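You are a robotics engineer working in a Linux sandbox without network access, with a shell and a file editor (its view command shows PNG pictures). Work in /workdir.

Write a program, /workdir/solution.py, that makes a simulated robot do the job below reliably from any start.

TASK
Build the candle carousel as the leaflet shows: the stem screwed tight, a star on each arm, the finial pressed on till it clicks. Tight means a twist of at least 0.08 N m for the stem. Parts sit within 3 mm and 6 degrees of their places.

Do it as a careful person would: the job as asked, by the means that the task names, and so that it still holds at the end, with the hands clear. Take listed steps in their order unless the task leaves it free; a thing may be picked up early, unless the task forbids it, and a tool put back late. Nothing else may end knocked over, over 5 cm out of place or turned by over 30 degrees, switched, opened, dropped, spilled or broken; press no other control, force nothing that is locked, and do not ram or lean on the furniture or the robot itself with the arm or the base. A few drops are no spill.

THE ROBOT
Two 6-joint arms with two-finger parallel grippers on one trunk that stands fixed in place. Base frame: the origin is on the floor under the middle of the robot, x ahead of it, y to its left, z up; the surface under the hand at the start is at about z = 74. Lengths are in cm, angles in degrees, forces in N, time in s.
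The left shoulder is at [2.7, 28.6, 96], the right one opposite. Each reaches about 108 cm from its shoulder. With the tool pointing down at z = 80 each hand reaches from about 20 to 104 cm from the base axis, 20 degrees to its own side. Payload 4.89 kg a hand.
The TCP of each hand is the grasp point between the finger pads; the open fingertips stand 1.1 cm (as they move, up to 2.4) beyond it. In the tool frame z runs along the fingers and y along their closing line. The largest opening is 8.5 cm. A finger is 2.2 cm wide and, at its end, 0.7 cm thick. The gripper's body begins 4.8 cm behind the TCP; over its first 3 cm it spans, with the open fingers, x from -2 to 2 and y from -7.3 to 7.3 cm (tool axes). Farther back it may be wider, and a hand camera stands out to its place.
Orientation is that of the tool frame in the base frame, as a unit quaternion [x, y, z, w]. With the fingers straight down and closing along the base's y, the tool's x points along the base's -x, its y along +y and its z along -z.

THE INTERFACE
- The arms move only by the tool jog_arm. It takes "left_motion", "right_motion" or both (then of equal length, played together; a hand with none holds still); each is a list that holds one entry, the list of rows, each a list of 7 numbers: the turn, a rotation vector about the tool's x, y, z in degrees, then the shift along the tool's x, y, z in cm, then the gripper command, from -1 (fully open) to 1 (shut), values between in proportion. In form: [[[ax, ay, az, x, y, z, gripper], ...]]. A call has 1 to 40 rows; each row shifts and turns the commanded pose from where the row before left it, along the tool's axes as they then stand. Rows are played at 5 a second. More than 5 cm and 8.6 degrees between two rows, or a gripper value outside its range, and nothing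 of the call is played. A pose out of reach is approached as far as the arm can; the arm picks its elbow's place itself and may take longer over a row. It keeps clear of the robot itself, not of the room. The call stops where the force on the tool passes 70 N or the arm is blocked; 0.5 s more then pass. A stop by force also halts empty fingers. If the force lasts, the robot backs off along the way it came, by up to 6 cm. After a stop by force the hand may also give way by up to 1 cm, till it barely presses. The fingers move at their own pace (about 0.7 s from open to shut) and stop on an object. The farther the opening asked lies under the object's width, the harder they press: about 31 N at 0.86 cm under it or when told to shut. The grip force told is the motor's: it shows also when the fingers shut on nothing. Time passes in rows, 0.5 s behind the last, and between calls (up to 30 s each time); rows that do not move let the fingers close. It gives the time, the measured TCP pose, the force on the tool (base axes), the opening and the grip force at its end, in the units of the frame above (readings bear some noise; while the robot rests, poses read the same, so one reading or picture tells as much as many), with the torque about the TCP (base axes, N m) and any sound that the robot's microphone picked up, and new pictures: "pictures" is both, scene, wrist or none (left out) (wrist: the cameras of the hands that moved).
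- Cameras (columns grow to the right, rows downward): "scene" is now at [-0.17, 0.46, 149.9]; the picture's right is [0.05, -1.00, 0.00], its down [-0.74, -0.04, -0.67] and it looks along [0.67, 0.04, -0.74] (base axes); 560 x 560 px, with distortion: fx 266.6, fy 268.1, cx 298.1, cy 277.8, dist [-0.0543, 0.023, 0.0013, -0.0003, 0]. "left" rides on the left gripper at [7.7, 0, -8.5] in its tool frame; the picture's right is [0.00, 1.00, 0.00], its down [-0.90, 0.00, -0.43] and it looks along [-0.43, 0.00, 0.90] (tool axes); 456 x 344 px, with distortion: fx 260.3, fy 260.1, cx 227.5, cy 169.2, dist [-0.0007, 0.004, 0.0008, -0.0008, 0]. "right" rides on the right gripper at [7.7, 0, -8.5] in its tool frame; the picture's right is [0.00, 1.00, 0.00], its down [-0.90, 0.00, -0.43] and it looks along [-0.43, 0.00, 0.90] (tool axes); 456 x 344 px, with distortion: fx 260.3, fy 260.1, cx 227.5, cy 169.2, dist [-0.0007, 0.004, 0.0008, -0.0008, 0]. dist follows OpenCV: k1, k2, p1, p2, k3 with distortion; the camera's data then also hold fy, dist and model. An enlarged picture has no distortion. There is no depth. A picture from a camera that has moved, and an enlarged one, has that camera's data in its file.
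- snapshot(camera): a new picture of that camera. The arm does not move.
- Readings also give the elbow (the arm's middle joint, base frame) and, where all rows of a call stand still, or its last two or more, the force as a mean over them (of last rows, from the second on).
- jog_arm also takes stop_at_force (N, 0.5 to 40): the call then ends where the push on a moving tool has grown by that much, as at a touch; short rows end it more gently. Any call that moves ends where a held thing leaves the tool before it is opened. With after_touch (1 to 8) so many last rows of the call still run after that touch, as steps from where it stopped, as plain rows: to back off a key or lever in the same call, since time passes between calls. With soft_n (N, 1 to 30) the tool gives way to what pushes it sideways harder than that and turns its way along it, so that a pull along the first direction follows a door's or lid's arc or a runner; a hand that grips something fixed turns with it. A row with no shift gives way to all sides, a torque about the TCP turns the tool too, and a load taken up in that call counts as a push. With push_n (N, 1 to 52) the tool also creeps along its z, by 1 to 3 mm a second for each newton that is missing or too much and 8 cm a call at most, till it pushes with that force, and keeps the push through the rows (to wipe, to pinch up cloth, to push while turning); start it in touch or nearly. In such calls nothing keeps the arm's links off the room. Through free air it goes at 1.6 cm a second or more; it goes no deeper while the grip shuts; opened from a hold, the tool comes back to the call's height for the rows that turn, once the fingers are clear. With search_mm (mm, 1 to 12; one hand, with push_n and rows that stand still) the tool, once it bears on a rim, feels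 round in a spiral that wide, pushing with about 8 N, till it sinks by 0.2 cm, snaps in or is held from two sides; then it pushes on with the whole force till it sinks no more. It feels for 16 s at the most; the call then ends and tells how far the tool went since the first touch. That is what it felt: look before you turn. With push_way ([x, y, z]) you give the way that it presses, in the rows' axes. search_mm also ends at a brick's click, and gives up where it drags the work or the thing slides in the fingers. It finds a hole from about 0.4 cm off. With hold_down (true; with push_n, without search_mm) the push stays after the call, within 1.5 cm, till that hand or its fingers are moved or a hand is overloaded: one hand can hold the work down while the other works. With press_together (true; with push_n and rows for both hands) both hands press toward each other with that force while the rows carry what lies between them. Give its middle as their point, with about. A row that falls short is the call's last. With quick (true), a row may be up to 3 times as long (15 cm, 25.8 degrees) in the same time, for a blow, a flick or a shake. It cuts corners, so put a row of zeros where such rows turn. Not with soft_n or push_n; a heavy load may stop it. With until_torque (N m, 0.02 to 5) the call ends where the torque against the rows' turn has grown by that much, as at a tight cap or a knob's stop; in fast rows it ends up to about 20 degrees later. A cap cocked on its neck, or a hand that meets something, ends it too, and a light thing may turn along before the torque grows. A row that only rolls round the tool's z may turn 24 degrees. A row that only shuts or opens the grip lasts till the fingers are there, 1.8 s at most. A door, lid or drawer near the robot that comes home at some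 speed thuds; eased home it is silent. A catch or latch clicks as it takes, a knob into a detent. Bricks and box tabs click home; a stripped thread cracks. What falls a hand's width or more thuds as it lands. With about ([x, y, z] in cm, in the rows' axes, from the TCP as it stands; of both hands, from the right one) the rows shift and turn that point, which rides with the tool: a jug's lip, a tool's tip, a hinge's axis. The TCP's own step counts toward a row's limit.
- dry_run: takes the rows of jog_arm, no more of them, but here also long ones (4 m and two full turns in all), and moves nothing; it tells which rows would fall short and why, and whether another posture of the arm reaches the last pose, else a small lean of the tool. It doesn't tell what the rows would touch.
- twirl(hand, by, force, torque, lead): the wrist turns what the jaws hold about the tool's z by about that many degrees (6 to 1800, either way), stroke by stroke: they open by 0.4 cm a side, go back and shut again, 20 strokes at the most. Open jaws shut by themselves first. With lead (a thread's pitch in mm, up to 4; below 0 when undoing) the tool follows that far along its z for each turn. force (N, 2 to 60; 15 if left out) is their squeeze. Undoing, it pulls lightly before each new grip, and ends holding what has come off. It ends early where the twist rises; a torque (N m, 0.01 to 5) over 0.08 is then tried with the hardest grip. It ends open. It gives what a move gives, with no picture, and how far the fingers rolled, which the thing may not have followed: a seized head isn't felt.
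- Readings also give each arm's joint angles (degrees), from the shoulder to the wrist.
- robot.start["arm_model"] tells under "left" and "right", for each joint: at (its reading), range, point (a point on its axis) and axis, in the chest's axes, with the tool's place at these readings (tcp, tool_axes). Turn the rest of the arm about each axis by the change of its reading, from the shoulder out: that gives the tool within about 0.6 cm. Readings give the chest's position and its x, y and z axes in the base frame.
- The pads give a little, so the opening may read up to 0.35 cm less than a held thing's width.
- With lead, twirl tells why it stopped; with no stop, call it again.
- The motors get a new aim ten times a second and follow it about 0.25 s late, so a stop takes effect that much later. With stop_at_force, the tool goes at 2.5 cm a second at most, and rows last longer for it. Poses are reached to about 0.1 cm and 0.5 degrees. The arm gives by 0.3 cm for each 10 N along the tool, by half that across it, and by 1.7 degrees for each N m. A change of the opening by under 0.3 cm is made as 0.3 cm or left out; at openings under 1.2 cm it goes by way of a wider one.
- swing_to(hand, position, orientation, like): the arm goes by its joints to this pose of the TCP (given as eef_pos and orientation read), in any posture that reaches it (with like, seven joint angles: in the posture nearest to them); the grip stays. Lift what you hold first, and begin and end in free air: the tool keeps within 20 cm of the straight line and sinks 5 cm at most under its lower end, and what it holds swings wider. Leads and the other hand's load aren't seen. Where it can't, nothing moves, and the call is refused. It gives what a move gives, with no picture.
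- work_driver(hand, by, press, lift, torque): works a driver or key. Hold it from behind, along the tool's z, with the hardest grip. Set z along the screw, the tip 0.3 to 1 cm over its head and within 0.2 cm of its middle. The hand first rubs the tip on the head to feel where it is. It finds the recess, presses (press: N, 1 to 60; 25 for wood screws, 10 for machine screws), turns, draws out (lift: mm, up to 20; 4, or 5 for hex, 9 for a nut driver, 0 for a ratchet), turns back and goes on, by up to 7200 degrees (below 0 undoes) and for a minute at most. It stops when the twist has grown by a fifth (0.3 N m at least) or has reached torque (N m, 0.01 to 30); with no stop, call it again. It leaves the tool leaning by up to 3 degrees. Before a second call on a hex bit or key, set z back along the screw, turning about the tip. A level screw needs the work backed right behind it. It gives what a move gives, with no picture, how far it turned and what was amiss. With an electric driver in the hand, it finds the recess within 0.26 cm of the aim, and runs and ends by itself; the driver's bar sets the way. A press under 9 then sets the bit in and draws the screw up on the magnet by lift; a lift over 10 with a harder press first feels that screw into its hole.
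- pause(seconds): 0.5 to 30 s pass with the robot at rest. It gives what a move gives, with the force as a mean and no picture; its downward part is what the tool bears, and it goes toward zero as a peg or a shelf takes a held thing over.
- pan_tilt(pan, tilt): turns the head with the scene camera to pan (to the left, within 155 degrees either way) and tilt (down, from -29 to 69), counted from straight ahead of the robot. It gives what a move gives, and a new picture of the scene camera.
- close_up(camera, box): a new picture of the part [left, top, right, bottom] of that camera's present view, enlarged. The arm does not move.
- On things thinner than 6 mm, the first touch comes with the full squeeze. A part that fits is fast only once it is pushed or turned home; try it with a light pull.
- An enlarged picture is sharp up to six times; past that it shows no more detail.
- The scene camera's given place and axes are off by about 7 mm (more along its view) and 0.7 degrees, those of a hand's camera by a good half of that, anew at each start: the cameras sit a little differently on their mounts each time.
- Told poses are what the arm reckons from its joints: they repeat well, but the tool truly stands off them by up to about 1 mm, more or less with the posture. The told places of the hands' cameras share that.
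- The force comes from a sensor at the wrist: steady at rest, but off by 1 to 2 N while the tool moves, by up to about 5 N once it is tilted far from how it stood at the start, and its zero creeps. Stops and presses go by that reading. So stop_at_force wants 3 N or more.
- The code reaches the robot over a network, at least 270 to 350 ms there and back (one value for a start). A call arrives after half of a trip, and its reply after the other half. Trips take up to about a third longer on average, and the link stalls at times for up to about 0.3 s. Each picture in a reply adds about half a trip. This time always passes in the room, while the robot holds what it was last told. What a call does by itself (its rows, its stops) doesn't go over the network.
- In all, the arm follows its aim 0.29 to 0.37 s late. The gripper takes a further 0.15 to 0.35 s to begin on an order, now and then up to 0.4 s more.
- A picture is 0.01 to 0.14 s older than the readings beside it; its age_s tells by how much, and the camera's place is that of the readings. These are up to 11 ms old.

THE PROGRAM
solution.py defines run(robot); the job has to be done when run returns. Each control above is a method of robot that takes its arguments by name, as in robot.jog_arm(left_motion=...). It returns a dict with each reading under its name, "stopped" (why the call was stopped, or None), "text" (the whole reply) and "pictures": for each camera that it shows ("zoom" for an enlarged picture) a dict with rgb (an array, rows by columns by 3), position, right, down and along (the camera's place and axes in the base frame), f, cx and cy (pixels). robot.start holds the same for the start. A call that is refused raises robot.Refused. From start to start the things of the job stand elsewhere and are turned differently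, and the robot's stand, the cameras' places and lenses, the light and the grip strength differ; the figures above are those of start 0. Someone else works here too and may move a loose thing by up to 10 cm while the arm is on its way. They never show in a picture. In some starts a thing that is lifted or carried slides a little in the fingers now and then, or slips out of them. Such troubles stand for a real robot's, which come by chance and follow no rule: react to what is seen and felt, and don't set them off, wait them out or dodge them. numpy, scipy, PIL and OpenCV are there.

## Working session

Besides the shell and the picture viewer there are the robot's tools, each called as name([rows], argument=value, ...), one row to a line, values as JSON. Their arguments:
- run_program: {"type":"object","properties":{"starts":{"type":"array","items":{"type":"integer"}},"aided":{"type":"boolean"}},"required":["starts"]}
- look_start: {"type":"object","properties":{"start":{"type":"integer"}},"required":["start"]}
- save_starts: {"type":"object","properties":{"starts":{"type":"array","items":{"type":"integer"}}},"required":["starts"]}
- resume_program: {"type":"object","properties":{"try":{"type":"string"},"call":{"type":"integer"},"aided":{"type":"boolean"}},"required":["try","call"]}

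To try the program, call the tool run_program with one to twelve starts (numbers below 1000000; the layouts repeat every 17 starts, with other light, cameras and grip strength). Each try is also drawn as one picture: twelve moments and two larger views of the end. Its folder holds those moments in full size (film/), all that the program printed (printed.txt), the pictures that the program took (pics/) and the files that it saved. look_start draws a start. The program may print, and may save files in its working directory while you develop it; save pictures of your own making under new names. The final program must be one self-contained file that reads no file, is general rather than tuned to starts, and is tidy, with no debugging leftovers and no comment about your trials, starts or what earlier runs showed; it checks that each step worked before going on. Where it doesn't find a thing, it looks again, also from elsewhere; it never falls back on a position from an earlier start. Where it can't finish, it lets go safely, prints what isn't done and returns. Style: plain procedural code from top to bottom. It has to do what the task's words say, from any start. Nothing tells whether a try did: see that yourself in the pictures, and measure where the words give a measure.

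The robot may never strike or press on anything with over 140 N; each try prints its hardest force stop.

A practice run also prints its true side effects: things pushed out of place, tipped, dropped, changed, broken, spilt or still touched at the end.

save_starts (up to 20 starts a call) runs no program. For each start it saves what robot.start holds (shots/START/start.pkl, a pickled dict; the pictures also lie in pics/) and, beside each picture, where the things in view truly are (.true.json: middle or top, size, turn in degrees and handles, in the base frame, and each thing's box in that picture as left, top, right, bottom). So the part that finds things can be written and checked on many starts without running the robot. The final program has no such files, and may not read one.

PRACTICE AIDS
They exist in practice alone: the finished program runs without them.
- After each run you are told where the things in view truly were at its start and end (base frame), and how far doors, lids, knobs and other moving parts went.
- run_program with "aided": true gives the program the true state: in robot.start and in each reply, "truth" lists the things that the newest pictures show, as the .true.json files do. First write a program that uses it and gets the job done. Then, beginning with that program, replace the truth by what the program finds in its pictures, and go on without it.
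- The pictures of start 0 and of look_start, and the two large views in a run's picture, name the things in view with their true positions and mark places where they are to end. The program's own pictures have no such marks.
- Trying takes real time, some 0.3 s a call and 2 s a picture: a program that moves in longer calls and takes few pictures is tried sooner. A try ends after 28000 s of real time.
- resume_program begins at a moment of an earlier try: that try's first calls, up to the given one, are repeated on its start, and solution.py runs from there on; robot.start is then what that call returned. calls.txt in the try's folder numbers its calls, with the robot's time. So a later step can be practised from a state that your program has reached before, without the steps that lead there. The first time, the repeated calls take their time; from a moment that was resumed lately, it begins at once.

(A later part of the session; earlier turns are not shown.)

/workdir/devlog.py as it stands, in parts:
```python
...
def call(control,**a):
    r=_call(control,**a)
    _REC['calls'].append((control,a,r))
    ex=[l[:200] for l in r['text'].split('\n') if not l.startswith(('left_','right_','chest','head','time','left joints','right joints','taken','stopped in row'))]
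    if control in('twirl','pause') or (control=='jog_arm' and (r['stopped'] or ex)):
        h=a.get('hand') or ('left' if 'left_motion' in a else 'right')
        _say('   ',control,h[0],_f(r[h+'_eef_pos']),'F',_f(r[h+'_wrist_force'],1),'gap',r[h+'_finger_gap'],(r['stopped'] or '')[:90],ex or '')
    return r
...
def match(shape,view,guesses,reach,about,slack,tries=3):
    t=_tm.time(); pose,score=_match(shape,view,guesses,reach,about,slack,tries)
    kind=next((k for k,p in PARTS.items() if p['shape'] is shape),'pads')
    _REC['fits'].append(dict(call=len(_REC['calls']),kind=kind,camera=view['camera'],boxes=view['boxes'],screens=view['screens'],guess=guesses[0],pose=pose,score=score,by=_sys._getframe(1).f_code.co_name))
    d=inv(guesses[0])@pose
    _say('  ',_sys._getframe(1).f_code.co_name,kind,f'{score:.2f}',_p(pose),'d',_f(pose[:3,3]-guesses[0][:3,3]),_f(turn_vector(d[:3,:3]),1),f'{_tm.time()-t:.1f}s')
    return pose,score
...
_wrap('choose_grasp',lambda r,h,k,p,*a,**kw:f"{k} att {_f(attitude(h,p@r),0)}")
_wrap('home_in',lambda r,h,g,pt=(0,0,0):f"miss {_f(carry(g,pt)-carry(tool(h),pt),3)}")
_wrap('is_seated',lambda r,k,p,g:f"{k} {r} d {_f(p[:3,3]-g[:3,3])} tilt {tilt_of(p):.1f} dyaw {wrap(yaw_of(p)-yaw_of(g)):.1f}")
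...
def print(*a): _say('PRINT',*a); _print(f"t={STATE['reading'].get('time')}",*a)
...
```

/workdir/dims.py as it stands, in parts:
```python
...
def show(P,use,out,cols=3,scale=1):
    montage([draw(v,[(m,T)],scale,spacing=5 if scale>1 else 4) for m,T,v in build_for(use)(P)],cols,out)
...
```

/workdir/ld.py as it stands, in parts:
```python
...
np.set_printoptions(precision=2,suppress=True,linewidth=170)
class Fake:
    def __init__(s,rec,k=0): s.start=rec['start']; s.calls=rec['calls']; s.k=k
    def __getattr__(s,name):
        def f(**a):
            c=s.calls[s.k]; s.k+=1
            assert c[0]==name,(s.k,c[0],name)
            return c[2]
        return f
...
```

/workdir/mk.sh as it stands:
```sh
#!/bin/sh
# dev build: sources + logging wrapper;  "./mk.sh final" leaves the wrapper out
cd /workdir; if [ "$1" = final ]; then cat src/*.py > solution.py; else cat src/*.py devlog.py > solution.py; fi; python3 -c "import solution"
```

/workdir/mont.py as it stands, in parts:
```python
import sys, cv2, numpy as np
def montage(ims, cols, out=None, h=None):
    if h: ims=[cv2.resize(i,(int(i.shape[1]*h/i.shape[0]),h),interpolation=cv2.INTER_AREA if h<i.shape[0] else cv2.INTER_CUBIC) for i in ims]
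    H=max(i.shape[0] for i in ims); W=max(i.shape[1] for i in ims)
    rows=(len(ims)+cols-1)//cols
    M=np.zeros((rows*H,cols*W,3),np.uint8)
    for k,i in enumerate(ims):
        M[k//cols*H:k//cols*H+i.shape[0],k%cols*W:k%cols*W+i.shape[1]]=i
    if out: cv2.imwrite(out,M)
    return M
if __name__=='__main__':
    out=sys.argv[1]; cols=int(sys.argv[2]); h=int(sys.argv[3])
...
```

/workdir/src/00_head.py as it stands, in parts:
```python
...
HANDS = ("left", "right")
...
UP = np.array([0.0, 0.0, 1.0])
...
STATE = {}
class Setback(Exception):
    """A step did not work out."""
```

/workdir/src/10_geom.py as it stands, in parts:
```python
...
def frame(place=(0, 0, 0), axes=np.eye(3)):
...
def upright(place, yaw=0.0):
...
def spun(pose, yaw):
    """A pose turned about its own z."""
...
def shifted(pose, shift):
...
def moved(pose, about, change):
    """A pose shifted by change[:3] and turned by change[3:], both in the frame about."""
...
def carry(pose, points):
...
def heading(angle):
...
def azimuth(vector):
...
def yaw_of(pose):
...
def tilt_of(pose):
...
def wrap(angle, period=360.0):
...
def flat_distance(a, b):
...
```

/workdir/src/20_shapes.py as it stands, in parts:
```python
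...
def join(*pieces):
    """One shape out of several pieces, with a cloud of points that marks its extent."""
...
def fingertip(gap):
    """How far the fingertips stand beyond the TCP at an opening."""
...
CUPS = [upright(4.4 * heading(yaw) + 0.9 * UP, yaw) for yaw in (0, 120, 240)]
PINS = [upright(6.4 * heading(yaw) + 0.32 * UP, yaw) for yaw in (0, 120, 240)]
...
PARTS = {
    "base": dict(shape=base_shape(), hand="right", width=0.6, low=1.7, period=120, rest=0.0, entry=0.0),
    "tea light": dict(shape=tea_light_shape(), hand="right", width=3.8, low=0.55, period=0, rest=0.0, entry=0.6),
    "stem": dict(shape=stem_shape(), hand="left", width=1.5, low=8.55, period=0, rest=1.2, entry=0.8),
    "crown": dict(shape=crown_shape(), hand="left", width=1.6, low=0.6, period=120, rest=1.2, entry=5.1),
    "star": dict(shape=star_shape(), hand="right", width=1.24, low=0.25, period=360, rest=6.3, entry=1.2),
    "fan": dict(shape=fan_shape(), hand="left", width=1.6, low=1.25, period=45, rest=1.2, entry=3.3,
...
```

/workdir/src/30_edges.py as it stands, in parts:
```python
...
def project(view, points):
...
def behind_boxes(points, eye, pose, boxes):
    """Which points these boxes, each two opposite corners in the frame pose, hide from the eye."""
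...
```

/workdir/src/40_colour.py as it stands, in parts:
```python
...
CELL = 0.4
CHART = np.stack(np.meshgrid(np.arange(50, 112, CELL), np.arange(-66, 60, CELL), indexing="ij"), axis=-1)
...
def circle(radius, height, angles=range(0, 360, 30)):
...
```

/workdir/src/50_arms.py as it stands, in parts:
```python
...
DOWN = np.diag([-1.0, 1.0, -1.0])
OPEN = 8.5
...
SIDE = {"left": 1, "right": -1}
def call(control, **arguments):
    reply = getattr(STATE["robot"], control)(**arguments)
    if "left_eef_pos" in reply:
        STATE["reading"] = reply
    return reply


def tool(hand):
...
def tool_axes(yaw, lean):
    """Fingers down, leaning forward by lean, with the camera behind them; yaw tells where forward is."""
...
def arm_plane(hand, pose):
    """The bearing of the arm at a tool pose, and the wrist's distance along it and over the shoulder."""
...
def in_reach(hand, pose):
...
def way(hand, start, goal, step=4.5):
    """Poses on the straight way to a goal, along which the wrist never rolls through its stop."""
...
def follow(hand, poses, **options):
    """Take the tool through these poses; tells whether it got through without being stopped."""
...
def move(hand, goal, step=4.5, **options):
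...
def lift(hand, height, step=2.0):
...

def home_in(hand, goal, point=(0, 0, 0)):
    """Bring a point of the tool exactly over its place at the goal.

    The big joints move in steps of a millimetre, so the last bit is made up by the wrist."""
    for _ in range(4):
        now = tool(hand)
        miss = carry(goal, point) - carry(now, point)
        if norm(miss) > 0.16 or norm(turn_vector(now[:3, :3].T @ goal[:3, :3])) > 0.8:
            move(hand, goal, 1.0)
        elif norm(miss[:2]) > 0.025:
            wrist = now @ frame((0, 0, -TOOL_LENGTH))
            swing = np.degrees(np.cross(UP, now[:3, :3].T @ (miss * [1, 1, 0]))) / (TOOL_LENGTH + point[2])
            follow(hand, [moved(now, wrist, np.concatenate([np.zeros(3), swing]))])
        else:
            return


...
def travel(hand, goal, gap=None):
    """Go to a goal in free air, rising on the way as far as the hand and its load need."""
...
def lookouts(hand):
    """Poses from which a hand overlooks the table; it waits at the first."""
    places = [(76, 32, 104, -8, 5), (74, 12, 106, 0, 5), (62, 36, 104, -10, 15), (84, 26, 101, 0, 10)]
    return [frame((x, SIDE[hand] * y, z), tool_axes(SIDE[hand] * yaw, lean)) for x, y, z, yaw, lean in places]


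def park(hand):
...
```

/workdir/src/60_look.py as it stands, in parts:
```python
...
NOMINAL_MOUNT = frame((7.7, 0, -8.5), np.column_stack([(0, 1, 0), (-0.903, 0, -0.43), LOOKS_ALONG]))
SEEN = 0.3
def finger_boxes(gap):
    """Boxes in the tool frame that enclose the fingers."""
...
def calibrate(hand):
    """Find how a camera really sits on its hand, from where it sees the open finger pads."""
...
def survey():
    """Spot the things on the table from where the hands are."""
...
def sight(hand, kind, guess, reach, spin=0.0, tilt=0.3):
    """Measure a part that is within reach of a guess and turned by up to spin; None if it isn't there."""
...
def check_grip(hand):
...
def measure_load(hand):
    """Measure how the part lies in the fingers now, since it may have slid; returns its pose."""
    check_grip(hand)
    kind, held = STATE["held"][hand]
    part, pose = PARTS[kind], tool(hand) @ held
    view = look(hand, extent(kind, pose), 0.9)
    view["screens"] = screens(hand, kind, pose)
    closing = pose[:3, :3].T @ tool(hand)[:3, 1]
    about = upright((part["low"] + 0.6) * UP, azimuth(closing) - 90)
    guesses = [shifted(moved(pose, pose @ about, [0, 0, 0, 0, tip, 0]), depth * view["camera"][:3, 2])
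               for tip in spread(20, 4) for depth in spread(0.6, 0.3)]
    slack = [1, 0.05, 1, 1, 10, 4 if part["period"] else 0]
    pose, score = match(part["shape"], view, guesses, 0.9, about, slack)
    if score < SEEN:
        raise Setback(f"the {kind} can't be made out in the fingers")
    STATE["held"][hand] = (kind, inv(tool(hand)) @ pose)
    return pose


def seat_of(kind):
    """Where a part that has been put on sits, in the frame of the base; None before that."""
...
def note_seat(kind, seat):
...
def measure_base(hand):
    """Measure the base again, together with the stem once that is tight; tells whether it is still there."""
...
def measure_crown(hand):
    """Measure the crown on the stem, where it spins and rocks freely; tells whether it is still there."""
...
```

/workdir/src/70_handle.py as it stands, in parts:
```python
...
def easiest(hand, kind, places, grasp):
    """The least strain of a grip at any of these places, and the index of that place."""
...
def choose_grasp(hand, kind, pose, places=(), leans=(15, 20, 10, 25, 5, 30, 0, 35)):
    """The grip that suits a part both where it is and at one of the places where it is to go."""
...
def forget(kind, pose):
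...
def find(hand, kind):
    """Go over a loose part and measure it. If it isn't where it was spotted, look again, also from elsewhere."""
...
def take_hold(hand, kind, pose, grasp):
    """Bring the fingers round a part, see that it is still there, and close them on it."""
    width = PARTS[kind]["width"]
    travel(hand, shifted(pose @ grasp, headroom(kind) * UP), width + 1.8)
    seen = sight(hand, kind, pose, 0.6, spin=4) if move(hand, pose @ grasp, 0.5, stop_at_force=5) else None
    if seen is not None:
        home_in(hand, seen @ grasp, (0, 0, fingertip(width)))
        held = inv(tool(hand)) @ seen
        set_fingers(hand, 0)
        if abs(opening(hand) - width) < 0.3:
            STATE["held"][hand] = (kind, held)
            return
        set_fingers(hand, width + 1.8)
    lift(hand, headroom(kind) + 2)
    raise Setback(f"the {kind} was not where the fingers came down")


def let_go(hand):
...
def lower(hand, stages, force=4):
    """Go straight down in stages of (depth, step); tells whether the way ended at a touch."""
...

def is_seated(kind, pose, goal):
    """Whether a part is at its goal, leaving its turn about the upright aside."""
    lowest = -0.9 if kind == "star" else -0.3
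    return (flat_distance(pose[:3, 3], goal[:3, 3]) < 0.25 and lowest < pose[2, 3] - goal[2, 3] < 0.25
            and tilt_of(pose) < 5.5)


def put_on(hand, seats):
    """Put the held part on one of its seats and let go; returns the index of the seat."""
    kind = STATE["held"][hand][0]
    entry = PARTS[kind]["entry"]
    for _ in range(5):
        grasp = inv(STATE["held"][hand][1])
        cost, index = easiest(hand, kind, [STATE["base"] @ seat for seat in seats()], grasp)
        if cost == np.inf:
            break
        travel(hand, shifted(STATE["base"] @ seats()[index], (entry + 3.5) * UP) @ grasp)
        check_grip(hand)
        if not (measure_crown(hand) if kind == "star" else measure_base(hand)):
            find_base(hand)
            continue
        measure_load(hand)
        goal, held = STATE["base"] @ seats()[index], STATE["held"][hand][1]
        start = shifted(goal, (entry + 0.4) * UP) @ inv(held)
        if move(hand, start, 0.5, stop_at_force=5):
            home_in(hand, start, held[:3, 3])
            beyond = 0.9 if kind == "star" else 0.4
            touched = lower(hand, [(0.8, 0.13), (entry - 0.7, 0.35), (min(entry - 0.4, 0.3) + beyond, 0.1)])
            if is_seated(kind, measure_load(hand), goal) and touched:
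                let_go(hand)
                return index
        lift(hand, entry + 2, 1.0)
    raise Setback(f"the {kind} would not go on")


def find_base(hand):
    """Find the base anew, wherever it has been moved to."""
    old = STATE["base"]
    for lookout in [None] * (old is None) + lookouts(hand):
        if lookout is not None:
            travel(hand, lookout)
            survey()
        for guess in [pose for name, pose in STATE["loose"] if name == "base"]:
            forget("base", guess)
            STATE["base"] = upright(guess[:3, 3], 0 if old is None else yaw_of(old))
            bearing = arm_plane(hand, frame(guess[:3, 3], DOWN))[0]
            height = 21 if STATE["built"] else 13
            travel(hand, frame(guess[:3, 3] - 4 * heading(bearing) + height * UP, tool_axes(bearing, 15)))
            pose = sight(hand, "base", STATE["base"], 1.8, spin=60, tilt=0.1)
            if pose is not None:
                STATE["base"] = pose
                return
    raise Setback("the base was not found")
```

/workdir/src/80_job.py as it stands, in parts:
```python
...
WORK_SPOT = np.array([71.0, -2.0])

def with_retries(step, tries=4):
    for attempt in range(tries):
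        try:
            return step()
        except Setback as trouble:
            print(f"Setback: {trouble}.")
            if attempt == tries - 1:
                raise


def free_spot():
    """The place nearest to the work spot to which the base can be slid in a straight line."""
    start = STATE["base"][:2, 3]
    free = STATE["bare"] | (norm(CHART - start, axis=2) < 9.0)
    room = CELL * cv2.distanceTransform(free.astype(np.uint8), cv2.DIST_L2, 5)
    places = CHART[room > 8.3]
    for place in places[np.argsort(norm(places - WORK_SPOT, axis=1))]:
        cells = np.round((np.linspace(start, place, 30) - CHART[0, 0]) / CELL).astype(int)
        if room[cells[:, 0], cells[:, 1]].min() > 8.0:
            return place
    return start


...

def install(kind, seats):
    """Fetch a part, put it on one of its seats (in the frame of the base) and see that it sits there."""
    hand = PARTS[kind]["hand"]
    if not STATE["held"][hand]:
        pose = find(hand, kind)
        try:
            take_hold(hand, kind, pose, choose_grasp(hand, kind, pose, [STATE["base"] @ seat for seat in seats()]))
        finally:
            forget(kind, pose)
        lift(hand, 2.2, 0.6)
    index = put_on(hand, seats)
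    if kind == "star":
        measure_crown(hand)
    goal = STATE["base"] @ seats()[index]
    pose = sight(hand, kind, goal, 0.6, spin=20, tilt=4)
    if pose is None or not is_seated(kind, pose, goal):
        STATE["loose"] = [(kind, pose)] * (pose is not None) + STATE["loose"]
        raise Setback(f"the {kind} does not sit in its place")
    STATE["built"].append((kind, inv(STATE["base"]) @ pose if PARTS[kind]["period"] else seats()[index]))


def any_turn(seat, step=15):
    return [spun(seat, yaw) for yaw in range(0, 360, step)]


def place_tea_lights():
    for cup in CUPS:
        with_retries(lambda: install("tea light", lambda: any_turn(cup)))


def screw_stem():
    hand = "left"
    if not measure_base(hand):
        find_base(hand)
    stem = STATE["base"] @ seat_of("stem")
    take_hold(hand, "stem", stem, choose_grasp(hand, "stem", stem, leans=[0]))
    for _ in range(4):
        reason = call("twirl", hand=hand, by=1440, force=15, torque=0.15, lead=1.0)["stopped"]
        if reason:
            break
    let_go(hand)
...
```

View /workdir/v/show.png

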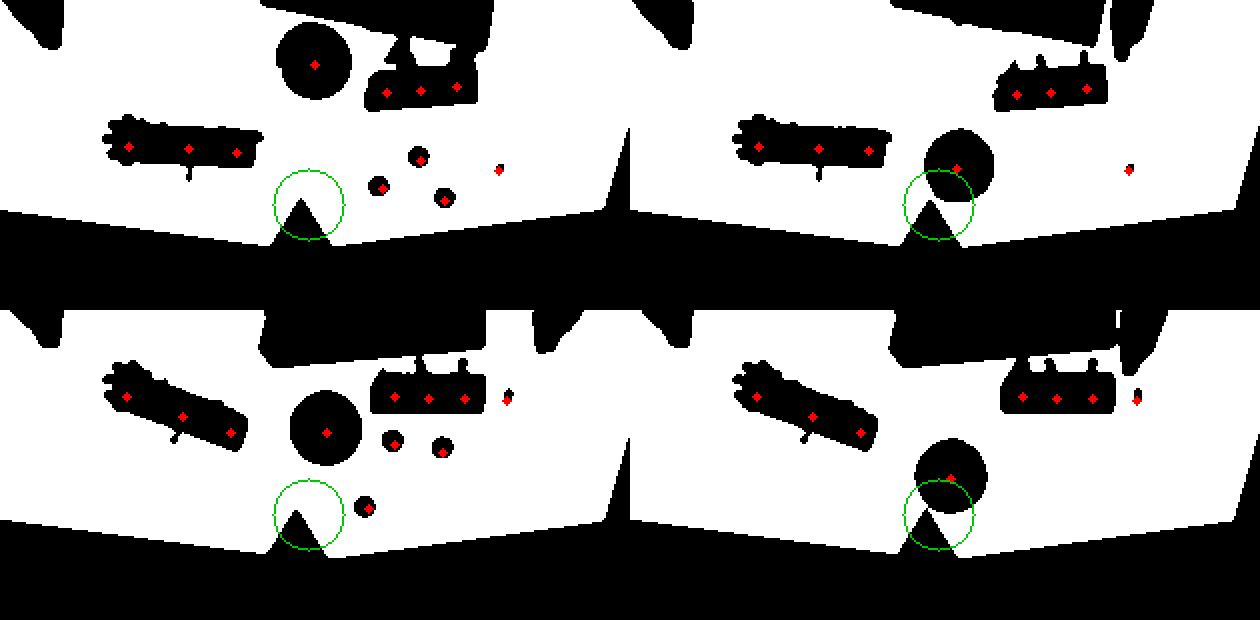

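```bash
cd /workdir && cat > t_foot.py <<'EOF'
from ld import *
ims=[]
for place in [(76,32,104,-8,5),(73,28,107,-8,3),(72,28,108,-4,4),(72,27,108,0,5),(70,28,108,-4,8),(70,26,108,0,8)]:
    im=np.zeros(CHART.shape[:2]+(3,),np.uint8)
    for i,h in enumerate(HANDS):
        x,y,z,yaw,lean=place; T=frame((x, SIDE[h] * y, z), tool_axes(SIDE[h] * yaw, lean))
        cam=T@NOMINAL_MOUNT; v=dict(camera=cam,f=260,middle=np.array([227.5,169.2]))
        P=np.dstack([CHART,np.full(CHART.shape[:2],74.)]); px=project(v,P)
        ok=((px>2)&(px<[453,341])).all(axis=2)&~behind_boxes(P.reshape(-1,3),cam[:3,3],T,finger_boxes(8.5)).reshape(P.shape[:2])
        im[...,i+1]=ok*255
    for p in [(71,-2),(60,-55),(105,-55),(60,50),(105,50)]:
        c=((np.array(p)-CHART[0,0])/CELL).astype(int); cv2.circle(im,(int(c[1]),int(c[0])),18 if p[0]==71 else 3,(255,0,0),1)
    im=im[::-1,::-1].copy(); cv2.putText(im,str(place)+str(in_reach(h,T)),(4,150),0,0.45,(255,255,255),1); ims.append(im)
montage(ims,3,'v/show.png',200)
EOF
python3 t_foot.py
```

```text
(no output)
```

View /workdir/v/show.png

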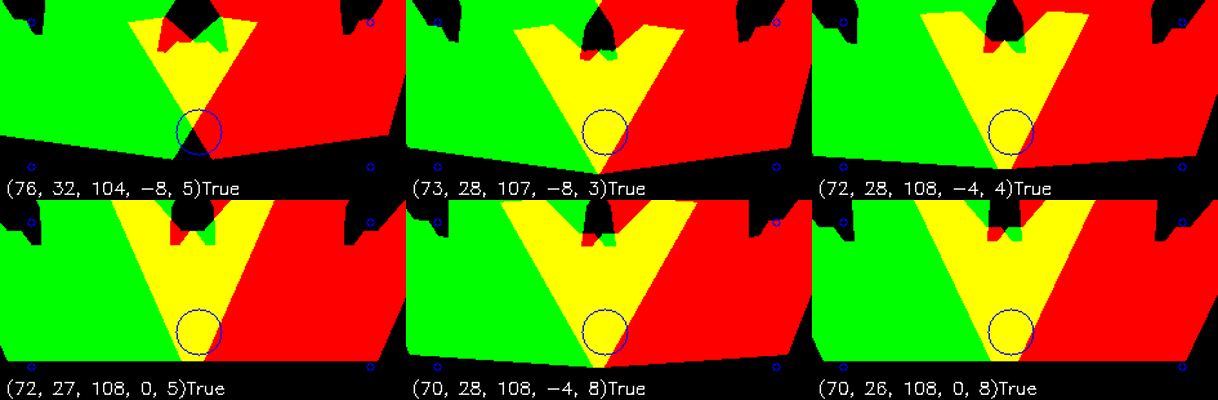

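```bash
cd /workdir && python3 - <<'EOF'
import re
def sub(path,old,new,count=1):
    s=open(path).read(); assert old in s,(path,old); open(path,'w').write(s.replace(old,new,count))
sub('src/50_arms.py','''    reply = getattr(STATE["robot"], control)(**arguments)
''','''    try:
        reply = getattr(STATE["robot"], control)(**arguments)
    except STATE["robot"].Refused as refusal:
        raise Setback(f"{control} was refused: {refusal}") from refusal
''')
sub('src/50_arms.py','(76, 32, 104, -8, 5), (74, 12','(70, 29, 109, -4, 9), (74, 12')
sub('src/50_arms.py','elif norm(miss[:2]) > 0.025:','elif norm(miss[:2]) > within:')
sub('src/50_arms.py','def home_in(hand, goal, point=(0, 0, 0)):','def home_in(hand, goal, point, within):')
sub('src/20_shapes.py','rest=6.3, entry=1.2)','rest=6.3, entry=1.6)')
s=open('src/60_look.py').read()
a=s.index('    guesses = [shifted(moved(pose, pose @ about'); b=s.index('    if score < SEEN:\n        raise Setback(f"the {kind} can')
s=s[:a]+'''    guesses = [moved(pose, pose @ about, [0, 0, -drop, 0, tip, yaw])
               for tip in spread(20, 4) for yaw in spread(12 if part["period"] else 0, 4) for drop in (0, 0.4)]
    # One camera tells distance poorly, so a slide is taken to be downward unless another fits clearly better.
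    fits = [match(part["shape"], view, guesses, 0.9, about, [sideways, 0.05, 1, 1, 10, 4 if part["period"] else 0])
            for sideways in (0.003, 1)]
    pose, score = fits[1] if fits[1][1] > fits[0][1] + 0.07 else fits[0]
'''+s[b:]
open('src/60_look.py','w').write(s)

s=open('src/70_handle.py').read()
s=s.replace('home_in(hand, seen @ grasp, (0, 0, fingertip(width)))','home_in(hand, seen @ grasp, (0, 0, fingertip(width)), 0.08)')
s=s.replace('''            STATE["held"][hand] = (kind, held)
            return''','''            STATE["held"][hand], STATE["taken at"][hand] = (kind, held), seen
            return''')
a=s.index('def is_seated'); b=s.index('def find_base')
s=s[:a]+'''def is_seated(kind, pose, goal):
    """Whether a part is at its goal, leaving its turn about the upright aside."""
    rocking = 0.3 if kind == "star" else 0.0
    return (flat_distance(pose[:3, 3], goal[:3, 3]) < 0.25 and tilt_of(pose) < 5.5
            and -0.3 - rocking < pose[2, 3] - goal[2, 3] < 0.25 + rocking / 2)


def turn_off(kind, pose, goal):
    """By how much a part is turned away from how it should face."""
    period = PARTS[kind]["period"]
    return wrap(yaw_of(pose) - yaw_of(goal), period) if period else 0.0


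def leave_facing(hand, goal):
    """Turn the held part on its pin till it faces as its goal does, and let go."""
    kind, held = STATE["held"][hand]
    pose = tool(hand) @ held
    if abs(turn_off(kind, pose, goal)) > 1.5:
        about = frame(pose[:3, 3])
        follow(hand, [moved(tool(hand), about, [0, 0, 0, 0, 0, -share * turn_off(kind, pose, goal)])
                      for share in np.linspace(0, 1, 3 + int(abs(turn_off(kind, pose, goal)) / 3))[1:]])
    let_go(hand)


def measure_seat(hand, over):
    """From over a seat, measure what the held part is to go onto; tells whether that is still there."""
    if STATE["held"][hand][0] != "star":
        travel(hand, over)
        return measure_base(hand)
    beside = [shifted(over @ frame((0, side, 0)), 1.5 * UP) for side in (-4.5, 4.5)]
    travel(hand, min(beside, key=lambda pose: norm(pose[:3, 3] - tool(hand)[:3, 3])))
    return measure_crown(hand)


def put_on(hand, seats):
    """Put the held part on one of its seats and let go; returns the index of the seat."""
    kind = STATE["held"][hand][0]
    entry = PARTS[kind]["entry"]
    for nudge in (0, 0, 0.15, -0.15):
        grasp = inv(STATE["held"][hand][1])
        cost, index = easiest(hand, kind, [STATE["base"] @ seat for seat in seats()], grasp)
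        if cost == np.inf:
            break
        there = measure_seat(hand, shifted(STATE["base"] @ seats()[index], (entry + 3.5) * UP) @ grasp)
        check_grip(hand)
        if not there:
            find_base(hand)
            continue
        measure_load(hand)
        goal = shifted(STATE["base"] @ seats()[index], nudge * heading(azimuth(tool(hand)[:3, 0])))
        held = STATE["held"][hand][1]
        start = shifted(goal, (entry + 0.4) * UP) @ inv(held)
        if (move(hand, shifted(start, 2 * UP)) if kind == "star" else True) and move(hand, start, 0.5, stop_at_force=5):
            home_in(hand, start, held[:3, 3], 0.03)
            beyond = 0.7 if kind == "star" else 0.4
            touched = lower(hand, [(0.8, 0.13), (entry - 0.7, 0.35), (min(entry - 0.4, 0.3) + beyond, 0.1)])
            if is_seated(kind, measure_load(hand), goal) and touched:
                leave_facing(hand, goal)
                return index
        lift(hand, entry + 2, 1.0)
    raise Setback(f"the {kind} would not go on")


def true_up(hand, kind, goal):
    """See that a part sits at its goal and turn it there if it faces wrong; returns its pose."""
    for attempt in range(4):
        pose = sight(hand, kind, goal, 0.6, spin=60, tilt=4)
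        if pose is None or not is_seated(kind, pose, goal):
            raise Setback(f"the {kind} does not sit in its place")
        if abs(turn_off(kind, pose, goal)) < 3 or attempt == 3:
            return pose
        take_hold(hand, kind, pose, choose_grasp(hand, kind, pose, [spun(pose, -turn_off(kind, pose, goal))]))
        measure_load(hand)
        leave_facing(hand, goal)


'''+s[b:]
open('src/70_handle.py','w').write(s)

s=open('src/80_job.py').read()
a=s.index('def with_retries'); b=s.index('def free_spot')
s=s[:a]+'''def with_retries(hand, step, *arguments):
    """Do a step; after a setback get an overview and do it again."""
    for attempt in range(5):
        try:
            if attempt and not STATE["held"][hand]:
                park(hand)
                survey()
            return step(*arguments)
        except Setback as trouble:
            print(f"Setback: {trouble}.")
            if attempt == 4:
                raise


'''+s[b:]
a=s.index('def install'); 
s=s[:a]+'''def install(kind, seats):
    """Fetch a part, put it on one of its seats (in the frame of the base) and see that it sits there."""
    hand = PARTS[kind]["hand"]
    if not STATE["held"][hand]:
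        pose = find(hand, kind)
        take_hold(hand, kind, pose, choose_grasp(hand, kind, pose, [STATE["base"] @ seat for seat in seats()]))
        forget(kind, pose)
        lift(hand, 2.2, 0.6)
    index = put_on(hand, seats)
    if kind == "star":
        measure_crown(hand)
    pose = true_up(hand, kind, STATE["base"] @ seats()[index])
    STATE["built"].append((kind, inv(STATE["base"]) @ pose if PARTS[kind]["period"] else seats()[index]))


def any_turn(seat, step=15):
    return [spun(seat, yaw) for yaw in range(0, 360, step)]


def pin_seat(number):
    """The seat of a star, under the tip of a pin of the crown as that stands now."""
    pin = seat_of("crown") @ PINS[number]
    return upright([*carry(pin, 1.2 * UP)[:2], 11.92], yaw_of(pin))


def screw_stem():
    hand = "left"
    if not measure_base(hand):
        find_base(hand)
    stem = STATE["base"] @ seat_of("stem")
    take_hold(hand, "stem", stem, choose_grasp(hand, "stem", stem, leans=[0]))
    for _ in range(4):
        reason = call("twirl", hand=hand, by=1440, force=15, torque=0.15, lead=1.0)["stopped"]
        if reason:
            break
    let_go(hand)
    if not reason or "torque asked for" not in reason:
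        raise Setback("the stem did not tighten")
    note_seat("stem", frame(1.6 * UP))
    measure_base(hand)
    true_up(hand, "stem", STATE["base"] @ seat_of("stem"))
    STATE["tight"] = True


def press_finial():
    """Press the finial home with the shut fingertips."""
    hand = "right"
    for force in (22, 28, 34):
        if not measure_base(hand):
            find_base(hand)
        tip = carry(STATE["base"] @ seat_of("finial"), 2.6 * UP)
        axes = tool_axes(arm_plane(hand, frame(tip, DOWN))[0], 0)
        over = frame(tip + axes @ (0, 0.35, -fingertip(0) - 0.6), axes)
        travel(hand, shifted(over, 2 * UP), 0)
        home_in(hand, over, (0, 0, fingertip(0)), 0.08)
        lower(hand, [(0.5, 0.15), (0.5 + 0.04 * force, 0.08)], force)
        clicked = "snap" in STATE["reading"]["text"]
        lift(hand, 4)
        if clicked:
            return
    raise Setback("the finial did not click")


def get_ready():
    for hand in HANDS:
        park(hand)
        for lookout in lookouts(hand):
            travel(hand, lookout)
            if calibrate(hand):
                break
        park(hand)
    survey()


def place_base():
    with_retries("right", bring_base)


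def place_tea_lights():
    for cup in CUPS:
        with_retries("right", install, "tea light", lambda: any_turn(cup))
    if flat_distance(STATE["base"][:3, 3], WORK_SPOT) > 4:
        park("right")
        survey()
        place_base()
    park("right")


def place_stem():
    with_retries("left", install, "stem", lambda: any_turn(frame(1.9 * UP)))
    with_retries("left", screw_stem)


def place_crown():
    with_retries("left", install, "crown", lambda: any_turn(upright(11.6 * UP, 60), 120))
    park("left")


def hang_stars():
    for number in range(3):
        with_retries("right", install, "star", lambda: [pin_seat(number)])
    park("right")


def place_fan():
    with_retries("left", install, "fan", lambda: any_turn(upright(13.4 * UP, yaw_of(seat_of("crown")))))
    park("left")


def place_finial():
    with_retries("right", install, "finial", lambda: any_turn(frame(16.0 * UP)))
    with_retries("right", press_finial)
    park("right")


def give_up():
    """Put back what the hands hold and take them out of the way."""
    for hand in HANDS:
        try:
            if STATE["held"][hand]:
                kind, held = STATE["held"][hand]
                travel(hand, shifted(STATE["taken at"][hand], 3 * UP) @ inv(held))
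                lower(hand, [(3.3, 0.2)])
                let_go(hand)
            park(hand)
        except Setback as trouble:
            print(f"The {hand} hand stays where it is: {trouble}.")


def run(robot):
    STATE.clear()
    STATE.update({"robot": robot, "reading": robot.start, "asked": dict.fromkeys(HANDS, OPEN), "mount": {},
                  "held": dict.fromkeys(HANDS), "taken at": {}, "loose": [], "base": None, "built": [], "tight": False})
    steps = [("finding the parts", get_ready), ("the base", place_base), ("the tea lights", place_tea_lights),
             ("the stem", place_stem), ("the crown", place_crown), ("the stars", hang_stars),
             ("the fan", place_fan), ("the finial", place_finial)]
    for number, (_, step) in enumerate(steps):
        try:
            step()
        except Setback:
            give_up()
            print("Not done:", ", ".join(name for name, _ in steps[number:]))
            return
    print("The carousel is built.")


'''
open('src/80_job.py','w').write(s)
s=open('devlog.py').read()
s=s.replace('lambda r,h,g,pt=(0,0,0):','lambda r,h,g,pt,w:')
open('devlog.py','w').write(s)
s=open('ld.py').read()
s=s.replace("class Fake:\n","class Fake:\n    class Refused(Exception): pass\n")
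open('ld.py','w').write(s)
EOF
./mk.sh
```

```text
(no output)
```

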